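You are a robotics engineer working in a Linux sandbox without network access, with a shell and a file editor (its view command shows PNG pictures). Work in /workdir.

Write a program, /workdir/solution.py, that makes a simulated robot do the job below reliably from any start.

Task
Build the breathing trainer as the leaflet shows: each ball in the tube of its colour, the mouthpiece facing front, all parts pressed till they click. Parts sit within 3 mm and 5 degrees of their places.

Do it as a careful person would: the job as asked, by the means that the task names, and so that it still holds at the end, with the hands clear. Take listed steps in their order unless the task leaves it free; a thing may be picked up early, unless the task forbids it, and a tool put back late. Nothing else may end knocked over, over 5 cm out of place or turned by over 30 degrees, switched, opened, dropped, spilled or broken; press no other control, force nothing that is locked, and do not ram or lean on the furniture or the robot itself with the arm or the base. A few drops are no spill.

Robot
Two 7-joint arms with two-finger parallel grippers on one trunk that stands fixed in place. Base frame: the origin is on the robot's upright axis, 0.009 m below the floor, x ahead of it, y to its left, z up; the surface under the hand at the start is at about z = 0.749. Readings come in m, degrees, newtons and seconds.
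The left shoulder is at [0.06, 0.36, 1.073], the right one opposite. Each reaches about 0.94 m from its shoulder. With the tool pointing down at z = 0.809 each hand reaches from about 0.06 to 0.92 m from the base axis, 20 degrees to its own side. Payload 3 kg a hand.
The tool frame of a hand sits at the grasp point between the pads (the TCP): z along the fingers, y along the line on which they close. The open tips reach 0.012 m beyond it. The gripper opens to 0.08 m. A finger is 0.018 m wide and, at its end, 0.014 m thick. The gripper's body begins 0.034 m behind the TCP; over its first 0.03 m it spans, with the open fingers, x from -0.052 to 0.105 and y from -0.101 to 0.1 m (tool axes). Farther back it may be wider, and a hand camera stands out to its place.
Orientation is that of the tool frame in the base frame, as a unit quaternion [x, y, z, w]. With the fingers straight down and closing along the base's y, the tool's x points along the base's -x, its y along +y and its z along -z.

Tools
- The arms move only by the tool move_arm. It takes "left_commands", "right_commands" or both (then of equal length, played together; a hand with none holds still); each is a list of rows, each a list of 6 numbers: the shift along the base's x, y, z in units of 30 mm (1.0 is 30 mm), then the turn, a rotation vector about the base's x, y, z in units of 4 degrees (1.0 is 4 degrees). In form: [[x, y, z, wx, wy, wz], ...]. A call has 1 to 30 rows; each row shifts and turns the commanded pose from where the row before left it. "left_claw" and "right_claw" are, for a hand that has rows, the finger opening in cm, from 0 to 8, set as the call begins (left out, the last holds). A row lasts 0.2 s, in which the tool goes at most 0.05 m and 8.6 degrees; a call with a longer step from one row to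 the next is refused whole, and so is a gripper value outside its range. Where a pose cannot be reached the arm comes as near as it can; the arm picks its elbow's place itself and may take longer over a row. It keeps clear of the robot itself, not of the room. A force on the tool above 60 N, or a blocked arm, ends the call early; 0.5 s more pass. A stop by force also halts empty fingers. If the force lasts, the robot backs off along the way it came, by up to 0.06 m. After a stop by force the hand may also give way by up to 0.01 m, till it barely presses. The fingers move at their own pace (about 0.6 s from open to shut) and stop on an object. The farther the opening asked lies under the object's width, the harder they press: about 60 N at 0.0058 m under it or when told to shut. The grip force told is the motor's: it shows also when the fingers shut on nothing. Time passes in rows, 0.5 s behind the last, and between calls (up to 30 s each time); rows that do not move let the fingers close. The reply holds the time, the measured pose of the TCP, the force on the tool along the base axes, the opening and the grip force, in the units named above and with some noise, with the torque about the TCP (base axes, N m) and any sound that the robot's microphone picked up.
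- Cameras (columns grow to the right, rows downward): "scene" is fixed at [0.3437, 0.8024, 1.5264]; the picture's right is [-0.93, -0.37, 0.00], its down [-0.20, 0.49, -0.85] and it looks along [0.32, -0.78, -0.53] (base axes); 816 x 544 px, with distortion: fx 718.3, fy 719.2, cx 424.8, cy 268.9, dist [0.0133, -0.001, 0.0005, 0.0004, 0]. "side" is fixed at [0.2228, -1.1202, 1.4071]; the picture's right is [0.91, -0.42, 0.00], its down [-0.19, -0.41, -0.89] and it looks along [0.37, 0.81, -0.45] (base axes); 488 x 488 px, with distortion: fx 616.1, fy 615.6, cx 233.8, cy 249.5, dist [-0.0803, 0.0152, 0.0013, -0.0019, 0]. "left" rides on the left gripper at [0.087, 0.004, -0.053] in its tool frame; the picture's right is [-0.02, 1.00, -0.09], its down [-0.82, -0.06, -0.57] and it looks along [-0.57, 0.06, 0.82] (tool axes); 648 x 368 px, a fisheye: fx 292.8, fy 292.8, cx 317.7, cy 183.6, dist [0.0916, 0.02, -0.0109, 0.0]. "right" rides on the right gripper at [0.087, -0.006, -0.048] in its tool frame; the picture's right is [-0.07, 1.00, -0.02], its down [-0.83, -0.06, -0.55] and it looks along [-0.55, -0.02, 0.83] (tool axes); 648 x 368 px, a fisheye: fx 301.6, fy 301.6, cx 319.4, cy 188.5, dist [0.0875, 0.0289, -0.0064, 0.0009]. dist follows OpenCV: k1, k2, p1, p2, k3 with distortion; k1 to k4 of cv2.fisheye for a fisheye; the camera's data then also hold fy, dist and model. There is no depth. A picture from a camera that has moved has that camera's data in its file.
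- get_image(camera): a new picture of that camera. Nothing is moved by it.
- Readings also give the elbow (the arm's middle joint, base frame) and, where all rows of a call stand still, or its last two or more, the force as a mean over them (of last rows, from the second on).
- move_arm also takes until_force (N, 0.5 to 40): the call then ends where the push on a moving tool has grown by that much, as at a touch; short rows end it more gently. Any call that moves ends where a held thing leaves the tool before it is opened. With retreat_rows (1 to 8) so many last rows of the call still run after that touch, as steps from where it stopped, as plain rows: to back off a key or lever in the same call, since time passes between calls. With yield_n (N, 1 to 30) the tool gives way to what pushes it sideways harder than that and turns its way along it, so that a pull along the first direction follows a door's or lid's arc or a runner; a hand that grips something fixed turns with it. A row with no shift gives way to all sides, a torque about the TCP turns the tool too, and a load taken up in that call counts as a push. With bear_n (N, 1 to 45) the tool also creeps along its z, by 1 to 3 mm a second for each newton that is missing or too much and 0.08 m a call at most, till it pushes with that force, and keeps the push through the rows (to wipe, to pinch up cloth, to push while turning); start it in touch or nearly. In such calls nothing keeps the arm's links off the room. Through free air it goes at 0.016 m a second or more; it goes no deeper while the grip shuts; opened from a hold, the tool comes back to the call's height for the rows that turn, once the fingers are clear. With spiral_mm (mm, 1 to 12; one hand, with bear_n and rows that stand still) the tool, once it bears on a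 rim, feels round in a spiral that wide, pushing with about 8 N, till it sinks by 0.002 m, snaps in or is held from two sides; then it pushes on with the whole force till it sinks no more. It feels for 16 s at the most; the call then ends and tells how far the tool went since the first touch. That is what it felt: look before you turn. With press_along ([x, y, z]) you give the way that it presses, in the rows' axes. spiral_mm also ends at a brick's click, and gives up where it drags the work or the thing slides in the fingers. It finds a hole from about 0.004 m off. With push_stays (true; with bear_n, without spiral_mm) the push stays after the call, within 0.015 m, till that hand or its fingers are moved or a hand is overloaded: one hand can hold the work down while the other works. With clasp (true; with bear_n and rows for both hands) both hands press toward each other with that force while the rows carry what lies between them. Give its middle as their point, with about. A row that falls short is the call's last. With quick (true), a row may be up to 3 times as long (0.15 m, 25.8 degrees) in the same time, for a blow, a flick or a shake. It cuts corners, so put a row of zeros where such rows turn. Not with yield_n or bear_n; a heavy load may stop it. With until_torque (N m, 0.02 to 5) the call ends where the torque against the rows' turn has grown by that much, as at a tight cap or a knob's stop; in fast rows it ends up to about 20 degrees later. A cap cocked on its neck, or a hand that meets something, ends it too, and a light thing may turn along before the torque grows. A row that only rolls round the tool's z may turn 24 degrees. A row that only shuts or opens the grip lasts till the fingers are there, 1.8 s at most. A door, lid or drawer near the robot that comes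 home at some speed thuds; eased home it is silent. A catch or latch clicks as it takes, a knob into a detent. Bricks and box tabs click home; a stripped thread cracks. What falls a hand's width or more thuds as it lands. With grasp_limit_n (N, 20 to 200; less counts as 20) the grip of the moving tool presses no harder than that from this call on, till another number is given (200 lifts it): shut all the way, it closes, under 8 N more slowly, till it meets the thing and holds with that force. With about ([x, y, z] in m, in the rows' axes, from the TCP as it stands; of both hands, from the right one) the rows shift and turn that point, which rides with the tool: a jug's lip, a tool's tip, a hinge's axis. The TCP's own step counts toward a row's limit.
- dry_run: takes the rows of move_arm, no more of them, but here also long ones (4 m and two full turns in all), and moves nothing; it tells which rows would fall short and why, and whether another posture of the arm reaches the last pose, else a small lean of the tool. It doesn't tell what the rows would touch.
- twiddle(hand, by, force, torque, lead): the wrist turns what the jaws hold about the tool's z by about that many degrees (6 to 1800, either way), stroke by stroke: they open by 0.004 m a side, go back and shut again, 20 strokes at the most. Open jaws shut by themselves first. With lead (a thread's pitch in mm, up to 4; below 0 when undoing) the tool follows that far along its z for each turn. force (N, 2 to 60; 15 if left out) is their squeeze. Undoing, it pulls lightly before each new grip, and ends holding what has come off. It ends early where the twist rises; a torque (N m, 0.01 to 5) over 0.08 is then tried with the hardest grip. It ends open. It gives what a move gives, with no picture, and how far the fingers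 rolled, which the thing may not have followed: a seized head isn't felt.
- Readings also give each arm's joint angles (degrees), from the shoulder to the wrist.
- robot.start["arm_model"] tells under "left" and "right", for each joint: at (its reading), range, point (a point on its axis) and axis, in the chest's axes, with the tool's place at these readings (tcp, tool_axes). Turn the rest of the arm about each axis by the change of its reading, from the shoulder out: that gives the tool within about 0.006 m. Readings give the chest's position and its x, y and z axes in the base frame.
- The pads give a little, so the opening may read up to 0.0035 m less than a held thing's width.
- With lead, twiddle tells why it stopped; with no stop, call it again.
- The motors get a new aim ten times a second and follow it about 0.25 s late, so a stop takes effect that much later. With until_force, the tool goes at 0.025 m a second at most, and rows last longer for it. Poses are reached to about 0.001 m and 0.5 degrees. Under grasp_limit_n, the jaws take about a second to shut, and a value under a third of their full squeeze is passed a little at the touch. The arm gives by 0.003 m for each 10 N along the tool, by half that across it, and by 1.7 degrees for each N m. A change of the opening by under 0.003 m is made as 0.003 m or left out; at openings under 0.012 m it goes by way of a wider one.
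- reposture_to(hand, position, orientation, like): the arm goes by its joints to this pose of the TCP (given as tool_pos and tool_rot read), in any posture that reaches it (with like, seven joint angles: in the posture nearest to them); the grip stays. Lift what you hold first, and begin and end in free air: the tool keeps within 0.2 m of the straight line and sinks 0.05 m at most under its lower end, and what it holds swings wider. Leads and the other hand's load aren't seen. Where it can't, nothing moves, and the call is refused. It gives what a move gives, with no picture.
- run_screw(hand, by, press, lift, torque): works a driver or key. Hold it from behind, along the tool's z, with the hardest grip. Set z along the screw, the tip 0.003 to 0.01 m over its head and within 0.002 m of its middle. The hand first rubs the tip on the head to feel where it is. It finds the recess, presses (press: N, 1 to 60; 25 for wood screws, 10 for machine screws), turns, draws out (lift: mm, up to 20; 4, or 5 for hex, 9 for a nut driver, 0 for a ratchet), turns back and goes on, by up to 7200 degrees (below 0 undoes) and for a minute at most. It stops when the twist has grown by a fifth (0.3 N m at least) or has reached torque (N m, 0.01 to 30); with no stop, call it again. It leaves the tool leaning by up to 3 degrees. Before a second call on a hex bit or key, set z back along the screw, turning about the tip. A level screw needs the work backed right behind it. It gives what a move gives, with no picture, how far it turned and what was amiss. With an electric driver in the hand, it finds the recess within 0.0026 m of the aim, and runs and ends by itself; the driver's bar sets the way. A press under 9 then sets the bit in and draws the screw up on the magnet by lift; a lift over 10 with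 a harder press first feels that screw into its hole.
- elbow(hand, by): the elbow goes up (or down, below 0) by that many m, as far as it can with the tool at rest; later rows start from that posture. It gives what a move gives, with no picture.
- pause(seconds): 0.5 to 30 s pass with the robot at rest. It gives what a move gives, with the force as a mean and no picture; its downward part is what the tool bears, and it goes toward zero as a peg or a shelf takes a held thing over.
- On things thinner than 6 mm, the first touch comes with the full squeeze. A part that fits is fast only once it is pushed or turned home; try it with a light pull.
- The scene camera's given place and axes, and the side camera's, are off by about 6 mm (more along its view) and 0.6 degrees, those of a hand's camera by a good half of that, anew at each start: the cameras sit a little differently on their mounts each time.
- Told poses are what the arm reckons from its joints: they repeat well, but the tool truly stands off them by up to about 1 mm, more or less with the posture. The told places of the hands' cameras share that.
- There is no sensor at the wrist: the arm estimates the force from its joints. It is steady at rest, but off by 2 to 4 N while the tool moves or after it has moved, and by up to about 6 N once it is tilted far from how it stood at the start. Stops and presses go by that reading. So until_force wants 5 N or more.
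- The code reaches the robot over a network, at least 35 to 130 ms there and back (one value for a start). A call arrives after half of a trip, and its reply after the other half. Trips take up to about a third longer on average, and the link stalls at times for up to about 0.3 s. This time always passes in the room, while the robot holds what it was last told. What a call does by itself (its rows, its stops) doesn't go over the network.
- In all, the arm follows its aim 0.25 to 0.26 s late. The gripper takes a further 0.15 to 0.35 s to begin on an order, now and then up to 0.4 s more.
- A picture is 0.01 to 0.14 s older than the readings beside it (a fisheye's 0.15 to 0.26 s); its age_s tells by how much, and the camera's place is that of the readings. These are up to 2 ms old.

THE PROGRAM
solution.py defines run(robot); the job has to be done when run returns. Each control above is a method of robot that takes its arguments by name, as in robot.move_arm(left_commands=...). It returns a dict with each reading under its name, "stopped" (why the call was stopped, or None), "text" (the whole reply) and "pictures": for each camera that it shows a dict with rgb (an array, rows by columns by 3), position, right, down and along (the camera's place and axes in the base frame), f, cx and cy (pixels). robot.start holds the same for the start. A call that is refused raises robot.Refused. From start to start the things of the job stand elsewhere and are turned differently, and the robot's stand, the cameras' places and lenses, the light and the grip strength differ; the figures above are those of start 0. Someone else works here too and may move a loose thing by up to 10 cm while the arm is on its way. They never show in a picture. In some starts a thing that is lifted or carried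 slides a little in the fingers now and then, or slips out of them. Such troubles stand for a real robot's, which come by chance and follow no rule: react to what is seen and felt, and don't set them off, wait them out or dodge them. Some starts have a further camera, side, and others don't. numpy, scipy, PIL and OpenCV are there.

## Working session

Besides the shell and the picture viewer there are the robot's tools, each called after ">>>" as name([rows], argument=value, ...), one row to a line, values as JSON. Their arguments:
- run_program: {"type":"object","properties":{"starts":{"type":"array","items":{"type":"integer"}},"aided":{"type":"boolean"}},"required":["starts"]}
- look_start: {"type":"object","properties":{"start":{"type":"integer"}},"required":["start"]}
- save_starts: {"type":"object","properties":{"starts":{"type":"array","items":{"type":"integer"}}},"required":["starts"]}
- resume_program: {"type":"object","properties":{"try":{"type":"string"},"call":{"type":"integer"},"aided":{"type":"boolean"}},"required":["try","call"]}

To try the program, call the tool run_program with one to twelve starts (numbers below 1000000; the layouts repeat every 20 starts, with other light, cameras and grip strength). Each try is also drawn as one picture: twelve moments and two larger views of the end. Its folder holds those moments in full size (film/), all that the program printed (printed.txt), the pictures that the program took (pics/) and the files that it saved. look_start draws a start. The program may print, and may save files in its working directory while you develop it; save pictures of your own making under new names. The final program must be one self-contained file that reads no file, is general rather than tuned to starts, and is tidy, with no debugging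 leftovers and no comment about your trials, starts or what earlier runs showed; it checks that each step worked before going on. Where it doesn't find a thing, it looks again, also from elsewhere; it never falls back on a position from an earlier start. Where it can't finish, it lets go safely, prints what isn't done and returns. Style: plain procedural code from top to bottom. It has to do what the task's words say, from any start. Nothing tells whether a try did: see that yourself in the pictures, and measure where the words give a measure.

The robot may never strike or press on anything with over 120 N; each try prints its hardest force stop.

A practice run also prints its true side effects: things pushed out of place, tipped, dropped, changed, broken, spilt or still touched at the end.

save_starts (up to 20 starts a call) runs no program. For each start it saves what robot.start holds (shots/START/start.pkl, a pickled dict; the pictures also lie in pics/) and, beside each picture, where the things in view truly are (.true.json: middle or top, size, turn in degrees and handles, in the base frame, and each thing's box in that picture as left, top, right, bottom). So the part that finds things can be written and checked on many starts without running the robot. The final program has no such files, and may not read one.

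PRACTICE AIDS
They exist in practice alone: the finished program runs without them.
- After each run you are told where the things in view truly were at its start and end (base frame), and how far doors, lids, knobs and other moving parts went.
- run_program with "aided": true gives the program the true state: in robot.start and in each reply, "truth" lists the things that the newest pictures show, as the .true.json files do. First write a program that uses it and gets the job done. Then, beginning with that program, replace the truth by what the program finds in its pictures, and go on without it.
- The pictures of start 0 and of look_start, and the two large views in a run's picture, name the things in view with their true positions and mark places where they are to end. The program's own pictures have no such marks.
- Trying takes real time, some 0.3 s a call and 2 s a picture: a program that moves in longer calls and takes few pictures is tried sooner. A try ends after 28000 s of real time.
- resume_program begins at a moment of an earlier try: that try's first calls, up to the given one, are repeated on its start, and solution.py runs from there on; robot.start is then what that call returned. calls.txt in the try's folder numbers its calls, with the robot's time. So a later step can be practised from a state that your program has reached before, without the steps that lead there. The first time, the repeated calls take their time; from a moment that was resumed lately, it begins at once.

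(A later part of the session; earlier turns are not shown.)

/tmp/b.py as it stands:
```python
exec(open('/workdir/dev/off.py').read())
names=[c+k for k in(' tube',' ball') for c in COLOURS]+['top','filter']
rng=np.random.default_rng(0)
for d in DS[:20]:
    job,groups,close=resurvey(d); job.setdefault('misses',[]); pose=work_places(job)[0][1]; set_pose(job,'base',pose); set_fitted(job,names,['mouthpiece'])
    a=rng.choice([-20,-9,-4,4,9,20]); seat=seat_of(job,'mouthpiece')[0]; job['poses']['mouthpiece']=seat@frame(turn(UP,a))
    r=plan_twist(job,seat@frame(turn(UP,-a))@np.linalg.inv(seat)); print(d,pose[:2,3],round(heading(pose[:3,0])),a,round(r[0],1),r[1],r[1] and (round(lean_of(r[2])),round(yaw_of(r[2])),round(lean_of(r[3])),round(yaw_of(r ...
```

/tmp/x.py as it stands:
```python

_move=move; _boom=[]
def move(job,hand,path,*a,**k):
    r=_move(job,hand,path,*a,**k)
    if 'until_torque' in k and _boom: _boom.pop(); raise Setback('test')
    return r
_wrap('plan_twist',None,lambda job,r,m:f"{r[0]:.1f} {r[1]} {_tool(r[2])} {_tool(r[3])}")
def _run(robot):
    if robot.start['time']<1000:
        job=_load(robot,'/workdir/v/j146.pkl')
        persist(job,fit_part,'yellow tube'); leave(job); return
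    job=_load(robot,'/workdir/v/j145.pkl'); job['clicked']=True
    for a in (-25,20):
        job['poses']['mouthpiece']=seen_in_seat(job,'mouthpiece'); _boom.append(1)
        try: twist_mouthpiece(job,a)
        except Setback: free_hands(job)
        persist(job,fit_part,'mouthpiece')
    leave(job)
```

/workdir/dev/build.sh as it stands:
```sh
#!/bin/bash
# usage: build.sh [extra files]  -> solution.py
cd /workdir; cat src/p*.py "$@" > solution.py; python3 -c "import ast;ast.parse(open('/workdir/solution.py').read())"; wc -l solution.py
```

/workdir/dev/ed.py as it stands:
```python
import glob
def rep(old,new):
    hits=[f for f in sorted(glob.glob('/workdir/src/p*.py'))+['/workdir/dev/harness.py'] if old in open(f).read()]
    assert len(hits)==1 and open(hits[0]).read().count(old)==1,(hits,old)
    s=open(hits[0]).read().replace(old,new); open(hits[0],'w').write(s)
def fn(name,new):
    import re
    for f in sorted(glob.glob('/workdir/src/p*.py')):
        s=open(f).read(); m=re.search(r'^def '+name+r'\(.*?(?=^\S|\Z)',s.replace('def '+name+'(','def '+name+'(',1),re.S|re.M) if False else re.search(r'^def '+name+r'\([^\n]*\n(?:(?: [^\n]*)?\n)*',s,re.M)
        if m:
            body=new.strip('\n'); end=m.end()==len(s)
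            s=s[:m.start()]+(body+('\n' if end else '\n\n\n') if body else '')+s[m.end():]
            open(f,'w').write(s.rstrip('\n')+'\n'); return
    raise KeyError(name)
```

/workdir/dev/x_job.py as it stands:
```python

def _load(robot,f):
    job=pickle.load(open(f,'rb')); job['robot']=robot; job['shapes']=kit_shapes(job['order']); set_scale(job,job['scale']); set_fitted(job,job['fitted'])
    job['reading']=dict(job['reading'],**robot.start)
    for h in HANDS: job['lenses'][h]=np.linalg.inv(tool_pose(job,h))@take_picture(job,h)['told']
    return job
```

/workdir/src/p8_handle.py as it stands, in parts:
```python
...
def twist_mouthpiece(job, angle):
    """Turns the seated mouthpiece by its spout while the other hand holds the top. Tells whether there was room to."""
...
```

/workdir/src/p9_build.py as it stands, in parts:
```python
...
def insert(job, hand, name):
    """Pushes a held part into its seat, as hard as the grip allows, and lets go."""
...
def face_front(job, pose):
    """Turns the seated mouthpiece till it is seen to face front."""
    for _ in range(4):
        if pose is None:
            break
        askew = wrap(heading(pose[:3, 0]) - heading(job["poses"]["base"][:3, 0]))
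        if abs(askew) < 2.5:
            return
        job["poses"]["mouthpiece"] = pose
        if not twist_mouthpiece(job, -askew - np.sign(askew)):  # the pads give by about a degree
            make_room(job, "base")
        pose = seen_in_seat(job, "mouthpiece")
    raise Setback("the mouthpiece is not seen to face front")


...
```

>>> resume_program(try="063_start145", call=1124, aided=true)

```text
start 145: the program crashed; ended at 1918 s after 14 calls; force stops 0; side effects: none; picture: runs/068_start145/film.png
truly, at the start (base frame, m): trainer base middle [0.765, 0.047, 0.794], turned -86.0 degrees; red ball middle [0.794, -0.173, 0.756], turned -3.0 degrees; yellow ball middle [0.806, -0.215, 0.756], turned -153.0 degrees; green ball middle [0.782, -0.13, 0.756], turned 98.0 degrees; red banded tube middle [0.644, -0.126, 0.751], turned -73.0 degrees; yellow banded tube middle [0.769, 0.193, 0.751], turned 33.0 degrees; green banded tube middle [0.586, 0.051, 0.751], turned 116.0 degrees; trainer top middle [0.579, 0.238, 0.746], turned 30.0 degrees; breath filter middle [0.871, 0.059, 0.761], turned 51.0 degrees; mouthpiece middle [0.657, -0.24, 0.762], turned 5.0 degrees; grooved post middle [0.726, 0.448, 0.826], turned -93.0 degrees; white dust cap middle [0.515, 0.322, 0.745], turned -116.0 degrees; grooved post middle [0.73, 0.519, 0.826], turned -93.0 degrees; blue dust cap middle [0.627, 0.457, 0.745], turned -79.0 degrees; blue eye cup middle [0.523, 0.439, 0.757], turned -43.0 degrees; picture plate middle [0.775, 0.481, 0.777], turned -93.0 degrees
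truly, at the end (base frame, m): trainer base middle [0.692, -0.051, 0.794], turned -90.0 degrees; red ball middle [0.705, -0.009, 0.757], turned 127.0 degrees; yellow ball middle [0.705, -0.052, 0.757], turned 30.0 degrees; green ball middle [0.705, -0.094, 0.757], turned -88.0 degrees; red banded tube middle [0.706, -0.009, 0.799], turned 66.0 degrees; yellow banded tube middle [0.706, -0.051, 0.799], turned -20.0 degrees; green banded tube middle [0.706, -0.094, 0.799], turned 89.0 degrees; trainer top middle [0.716, -0.051, 0.852], turned -90.0 degrees; breath filter middle [0.656, -0.051, 0.784], turned 60.0 degrees; mouthpiece middle [0.648, -0.052, 0.82], turned -81.0 degrees; ball holder middle [0.795, -0.172, 0.743], turned -74.0 degrees; burn gel box middle [0.709, -0.43, 0.752], turned -100.0 degrees; brown carton front bottom flap middle [0.764, -0.647, 0.739], turned to 0.0 degrees (shut 90.0, open 0.0); brown carton left bottom flap middle [0.78, -0.615, 0.745], turned to 0.0 degrees (shut 90.0, open 0.0); brown carton back bottom flap middle [0.715, -0.788, 0.748], turned to 0.0 degrees (shut 90.0, open 0.0); white dust cap middle [0.515, 0.322, 0.745], turned -116.0 degrees
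truly, parts that move: brown carton front bottom flap turns from 90 (shut) to 0 (open) degrees: 0 at the start, 0 to 0 on the way, 0 at the end; brown carton left bottom flap turns from 90 (shut) to 0 (open) degrees: 0 at the start, 0 to 0 on the way, 0 at the end; brown carton back bottom flap turns from 90 (shut) to 0 (open) degrees: 0 at the start, 0 to 0 on the way, 0 at the end
Traceback (most recent call last):
  File "solution.py", line 2475, in run
    try: _run(robot)
         ~~~~^^^^^^^
  File "solution.py", line 2503, in _run
    try: twist_mouthpiece(job,a)
         ~~~~~~~~~~~~~~~~^^^^^^^
  File "solution.py", line 1958, in twist_mouthpiece
    cost, hand, tool, brace = plan_twist(job, motions[-1])
                              ~~~~~~~~~~^^^^^^^^^^^^^^^^^^
  File "solution.py", line 2441, in g
    if after: _log(fn,'->',after(job,r,*a),f'[{time.process_time()-t:.0f}s]' if time.process_time()-t>4 else '')
                           ~~~~~^^^^^^^^^^
  File "solution.py", line 2495, in <lambda>
    _wrap('plan_twist',None,lambda job,r,m:f"{r[0]:.1f} {r[1]} {_tool(r[2])} {_tool(r[3])}")
                                                                ~~~~~^^^^^^
  File "solution.py", line 2444, in _tool
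    def _tool(T): return f'{_mm(T[:3,3])} lean {lean_of(T):.0f} yaw {yaw_of(T):.0f}'
                                ~^^^^^^
TypeError: 'NoneType' object is not subscriptable
```

>>> resume_program(try="063_start146", call=342, aided=true)

```text
start 146: the program ran to its end; ended at 677 s after 88 calls; force stops 0; side effects: none; picture: runs/069_start146/film.png
truly, at the start (base frame, m): trainer base middle [0.806, -0.146, 0.804], turned 12.0 degrees; red ball middle [0.723, -0.327, 0.768], turned 93.0 degrees; yellow ball middle [0.75, -0.305, 0.768], turned -7.0 degrees; green ball middle [0.732, -0.377, 0.765], turned -83.0 degrees; red banded tube middle [0.687, 0.063, 0.76], turned -29.0 degrees; yellow banded tube middle [0.659, -0.094, 0.799], turned -77.0 degrees; green banded tube middle [0.829, -0.026, 0.799], turned -85.0 degrees; trainer top middle [0.588, -0.168, 0.755], turned 18.0 degrees; breath filter middle [0.66, 0.009, 0.77], turned -109.0 degrees; mouthpiece middle [0.592, -0.323, 0.759], turned -89.0 degrees; white dust cap middle [0.57, 0.253, 0.753], turned -97.0 degrees; ball holder middle [0.744, -0.332, 0.751], turned -105.0 degrees; grooved post middle [0.778, 0.263, 0.83], turned -133.0 degrees; blue eye cup middle [0.558, 0.344, 0.764], turned -126.0 degrees; blue dust cap middle [0.632, 0.317, 0.753], turned -135.0 degrees; grooved post middle [0.823, 0.312, 0.83], turned -133.0 degrees
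truly, at the end (base frame, m): trainer base middle [0.684, 0.03, 0.804], turned -90.0 degrees; red ball middle [0.723, -0.327, 0.768], turned 93.0 degrees; yellow ball middle [0.75, -0.305, 0.768], turned -7.0 degrees; green ball middle [0.732, -0.377, 0.765], turned -83.0 degrees; red banded tube middle [0.672, 0.212, 0.76], turned 150.0 degrees; yellow banded tube middle [0.698, 0.03, 0.809], turned -58.0 degrees; green banded tube middle [0.829, -0.026, 0.799], turned -85.0 degrees; trainer top middle [0.588, -0.168, 0.755], turned 18.0 degrees; breath filter middle [0.673, -0.244, 0.77], turned 162.0 degrees; mouthpiece middle [0.592, -0.323, 0.759], turned -89.0 degrees; burn gel box middle [0.544, -0.573, 0.762], turned -69.0 degrees; top sign middle [0.611, 0.514, 0.767], turned -81.0 degrees; eye pad box middle [0.638, 0.699, 0.776], turned -98.0 degrees; cold pack box middle [0.693, -0.551, 0.764], turned 126.0 degrees; eye pad box middle [0.615, 0.78, 0.776], turned -82.0 degrees; brown carton left bottom flap middle [0.64, -0.784, 0.754], turned to 0.0 degrees (shut 90.0, open 0.0)
truly, parts that move: brown carton left bottom flap turns from 90 (shut) to 0 (open) degrees: 0 at the start, 0 to 0 on the way, 0 at the end
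```

```bash
cd /workdir; cp dev/final_063.py solution.py; cat runs/068_start145/trace.txt runs/069_start146/trace.txt | cut -c1-220
```

```text
  14 seen_in_seat -> mouthpiece 0.61 off(0.0 -0.2 -0.3) 1 askew 9.1 err(-0.8 1.0 2.6) tilt 0/0 yaw -90/-81 
   4 free_hands 
   8  measure_hold -> yellow tube 0.28 w29.6 f64 err(-2.1 1.5 -0.3) tilt 0/0 v1 slid 0.65  
   8  put_down left
  13   measure_hold -> yellow tube 0.36 w29.6 f64 err(-1.3 2.7 0.4) tilt 0/0 v1 slid 0.76  
  14   stopped row 18 (left hand): the force on the tool changed by as much as was a (721.6 330.1 839.5)
  20 fit_part yellow tube
  31  inspect -> yellow tube 0.65 at (722.1 329.3 746.3) tilt 0 err(0.1 0.3 0.3) tilt 0/0 
  31  plan_route -> yellow tube 0.0 left handover=False at(0.0 0.0 93.0) (722.1 329.3 839.2) lean 0 yaw -60 
  44   measure_hold -> yellow tube 0.83 w29.6 f64 err(-0.4 -0.2 0.2) tilt 1/1 v1 slid 0.75  
  49    measure_hold -> yellow tube 0.72 w29.6 f64 err(0.0 1.2 0.6) tilt 0/1 v1 slid 0.71  
  49    check_base -> 0.81 n980 err(-0.4 1.3 0.1) tilt 0/0 yaw -90/-90 
  51   line_up -> left(698.5 30.8 849.6) lean 1 yaw 180 
  52   stopped row 7 (left hand): the force on the tool changed by as much as was as (698.6 30.7 862.0)
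  57   press -> limit 20 above lowest -3.7 f -0 
  63    heard snap [13, -1]
  67   press -> limit 53 above lowest 4.0 f -1 
  70  insert -> True 
  81  seen_in_seat -> yellow tube 0.74 off(0.1 -0.1 0.8) 0 askew 0.0 err(0.6 0.0 0.2) tilt 0/0 
  81 free_hands 
  88 FINAL yellowt(0.5 0.0 -0.2) tilt 0/0
  88 cpu 12
```

```bash
cd /workdir; python3 - <<'E'
import sys; sys.path.insert(0,'dev')
from ed import *
rep('''if not twist_mouthpiece(job, -askew - np.sign(askew)):  # the pads give by about a degree''','''if not twist_mouthpiece(job, -np.clip(askew + np.sign(askew), -15, 15)):  # the pads give by about a degree''')
rep('''    """Turns the seated mouthpiece till it is seen to face front."""
    for _ in range(4):''','''    """Turns the seated mouthpiece till it is seen to face front."""
    for _ in range(6):''')
E
sed -i 's/{_tool(r\[2\])} {_tool(r\[3\])}/{r[1] and _tool(r[2])} {r[1] and _tool(r[3])}/; s/for a in (-25,20):/for a in (-15,15,-15):/' /tmp/x.py
dev/build.sh dev/harness.py dev/x_job.py /tmp/x.py
sed -i 's/\[-20,-9,-4,4,9,20\]/[-60,-45,-30,30,45,60]/; s/turn(UP,-a))@np/turn(UP,-15*np.sign(a)))@np/' /tmp/b.py; (python3 /tmp/b.py > /tmp/b.out 2>&1 &)
```

```text
2506 solution.py
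```

>>> resume_program(try="063_start145", call=1124, aided=true)

```text
start 145: the program ran to its end; ended at 2513 s after 282 calls; force stops 0; side effects: none; picture: runs/070_start145/film.png
truly, at the start (base frame, m): trainer base middle [0.765, 0.047, 0.794], turned -86.0 degrees; red ball middle [0.794, -0.173, 0.756], turned -3.0 degrees; yellow ball middle [0.806, -0.215, 0.756], turned -153.0 degrees; green ball middle [0.782, -0.13, 0.756], turned 98.0 degrees; red banded tube middle [0.644, -0.126, 0.751], turned -73.0 degrees; yellow banded tube middle [0.769, 0.193, 0.751], turned 33.0 degrees; green banded tube middle [0.586, 0.051, 0.751], turned 116.0 degrees; trainer top middle [0.579, 0.238, 0.746], turned 30.0 degrees; breath filter middle [0.871, 0.059, 0.761], turned 51.0 degrees; mouthpiece middle [0.657, -0.24, 0.762], turned 5.0 degrees; grooved post middle [0.726, 0.448, 0.826], turned -93.0 degrees; white dust cap middle [0.515, 0.322, 0.745], turned -116.0 degrees; grooved post middle [0.73, 0.519, 0.826], turned -93.0 degrees; blue dust cap middle [0.627, 0.457, 0.745], turned -79.0 degrees; blue eye cup middle [0.523, 0.439, 0.757], turned -43.0 degrees; picture plate middle [0.775, 0.481, 0.777], turned -93.0 degrees
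truly, at the end (base frame, m): trainer base middle [0.69, -0.05, 0.794], turned -95.0 degrees; red ball middle [0.708, -0.008, 0.757], turned 144.0 degrees; yellow ball middle [0.703, -0.051, 0.757], turned 19.0 degrees; green ball middle [0.7, -0.094, 0.757], turned -95.0 degrees; red banded tube middle [0.707, -0.009, 0.799], turned 62.0 degrees; yellow banded tube middle [0.704, -0.051, 0.799], turned -25.0 degrees; green banded tube middle [0.7, -0.093, 0.799], turned 85.0 degrees; trainer top middle [0.714, -0.052, 0.852], turned -95.0 degrees; breath filter middle [0.654, -0.047, 0.784], turned 56.0 degrees; mouthpiece middle [0.646, -0.046, 0.82], turned -94.0 degrees; grooved post middle [0.73, 0.519, 0.826], turned -93.0 degrees; top sign middle [0.494, 0.659, 0.761], turned -33.0 degrees; white eye cup middle [0.575, 0.512, 0.757], turned -91.0 degrees; grooved post middle [0.726, 0.448, 0.826], turned -93.0 degrees; blue eye cup middle [0.523, 0.439, 0.757], turned -43.0 degrees; blue dust cap middle [0.627, 0.457, 0.745], turned -79.0 degrees
truly, parts that move: brown carton front bottom flap turns from 90 (shut) to 0 (open) degrees: 0 at the start, 0 to 0 on the way, 0 at the end; brown carton left bottom flap turns from 90 (shut) to 0 (open) degrees: 0 at the start, 0 to 0 on the way, 0 at the end; brown carton back bottom flap turns from 90 (shut) to 0 (open) degrees: 0 at the start, 0 to 0 on the way, 0 at the end; brown carton right bottom flap turns from 90 (shut) to 0 (open) degrees: -0 at the start, -0 to -0 on the way, -0 at the end
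```

```bash
cd /workdir; cp dev/final_063.py solution.py; cat runs/070_start145/trace.txt /tmp/b.out | cut -c1-260
```

```text
  14 seen_in_seat -> mouthpiece 0.61 off(0.0 -0.2 -0.3) 1 askew 9.1 err(-0.8 1.0 2.6) tilt 0/0 yaw -90/-81 
  14 plan_twist -> 4.5 left (641.6 -53.8 831.4) lean 60 yaw -172 (714.7 -92.9 857.1) lean 20 yaw 90 [11s]
  30 free_hands 
  43 fit_part mouthpiece
  55  seen_in_seat -> mouthpiece 0.72 off(-0.0 -0.3 -0.2) 0 askew -4.8 err(0.3 -0.2 2.7) tilt 0/0 yaw -91/-96 
  55  plan_twist -> 3.7 left (641.4 -48.6 831.6) lean 50 yaw -6 (714.2 -92.9 857.2) lean 10 yaw 89 [11s]
  95  seen_in_seat -> mouthpiece 0.65 off(0.0 -0.1 -0.5) 1 askew 0.1 err(-0.4 0.6 3.3) tilt 0/0 yaw -92/-92 
 105 seen_in_seat -> mouthpiece 0.62 off(-0.2 -0.0 -0.4) 1 askew 0.5 err(-0.3 0.4 3.1) tilt 0/0 yaw -92/-92 
 105 plan_twist -> 6.2 left (641.1 -48.6 831.9) lean 70 yaw 178 (712.8 -92.6 857.6) lean 30 yaw -92 [11s]
 121 free_hands 
 134  !! reposture_to 
 135 fit_part mouthpiece
 147  seen_in_seat -> mouthpiece 0.68 off(0.1 -0.3 -0.1) 1 askew 15.3 err(0.2 2.6 2.8) tilt 0/0 yaw -93/-78 
 147  plan_twist -> 5.8 left (641.5 -51.4 831.9) lean 70 yaw -168 (712.7 -92.3 857.2) lean 30 yaw -93 [11s]
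 187  seen_in_seat -> mouthpiece 0.61 off(-0.0 -0.3 -0.4) 1 askew 0.8 err(-0.3 -0.1 2.7) tilt 0/0 yaw -93/-92 
 197 seen_in_seat -> mouthpiece 0.64 off(-0.2 -0.0 -0.4) 1 askew 1.1 err(-0.5 -0.3 2.9) tilt 0/0 yaw -93/-92 
 197 plan_twist -> 4.2 left (639.8 -47.6 831.7) lean 50 yaw -2 (711.1 -92.1 857.2) lean 10 yaw 87 [11s]
 213 free_hands 
 226  !! reposture_to 
 227 fit_part mouthpiece
 239  seen_in_seat -> mouthpiece 0.78 off(0.2 -0.4 -0.4) 1 askew -13.4 err(0.2 -1.5 2.8) tilt 0/0 yaw -94/-107 
 239  plan_twist -> 5.6 right (640.9 -42.4 831.6) lean 69 yaw 162 (716.9 -9.5 857.2) lean 20 yaw -94 [12s]
 275  seen_in_seat -> mouthpiece 0.75 off(0.0 -0.2 -0.4) 1 askew 0.9 err(-0.1 0.5 2.8) tilt 0/0 yaw -95/-94 
 275 free_hands 
 282 FINAL redtube(0.8 0.3 0.1) tilt 0/0 yellowt(0.0 -0.2 0.1) tilt 0/0 greentu(0.3 -0.8 0.1) tilt 0/0 redball(-0.2 -0.7 0.4) yellowb(1.0 -0.2 0.4) greenba(0.3 0.2 0.4) top(-0.1 -0.1 0.2) tilt 0/0 yaw -95/-95 filter(0.8 0.1 0.7) tilt 0/0 mouthpi(-0.0 -0.1 0.1)
 282 cpu 97
028_start20 [ 0.715 -0.105] -105 60 4.3 left (70, -135, 0, 75)
028_start23 [ 0.715 -0.015] -90 30 2.7 right (40, 30, 20, -90)
028_start27 [ 0.685 -0.   ] -105 30 3.6 right (50, 15, 20, 75)
028_start28 [ 0.67  -0.045] -90 -45 2.8 left (40, -45, 30, -90)
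028_start30 [ 0.685 -0.075] -90 -45 2.1 left (40, -45, 20, -90)
028_start31 [0.685 0.03 ] -90 -60 7.1 right (70, -60, 0, -90)
028_start32 [ 0.67  -0.015] -75 -60 9.9 right (60, -45, 10, 105)
028_start34 [0.685 0.015] -90 -60 7.6 right (70, -60, 0, -90)
028_start35 [ 0.685 -0.015] -90 -45 2.5 left (40, -45, 20, 90)
028_start36 [ 0.685 -0.03 ] -90 45 2.7 right (30, 45, 30, 90)
034_start21 [0.685 0.03 ] -90 30 2.1 right (40, 30, 20, -90)
034_start22 [ 0.7  -0.03] -90 60 7.3 left (70, 60, 0, 90)
034_start24 [ 0.715 -0.075] -90 30 2.2 right (40, 30, 20, -90)
034_start25 [0.715 0.045] -90 30 2.8 right (40, 30, 10, -90)
034_start26 [0.685 0.03 ] -90 60 8.0 left (70, 60, 10, 90)
034_start29 [ 0.7   -0.015] -90 45 2.7 right (40, 45, 30, 90)
034_start33 [0.726 0.086] -73 30 2.2 right (40, 47, 20, -73)
034_start37 [ 0.655 -0.105] -90 30 3.2 left (70, -150, 10, 90)
034_start38 [ 0.7   -0.015] -90 30 4.0 right (40, 30, 30, 90)
034_start39 [ 0.7   -0.045] -90 60 inf None None
```

```bash
cd /workdir; dev/build.sh && python3 dev/lint.py; cp solution.py dev/final_071.py; rm -rf dev/src_071; cp -r src dev/src_071; awk 'length>125' solution.py; diff dev/final_063.py solution.py | grep -c '^[<>]'
```

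```text
2399 solution.py
unused: []
long lines []
128
```

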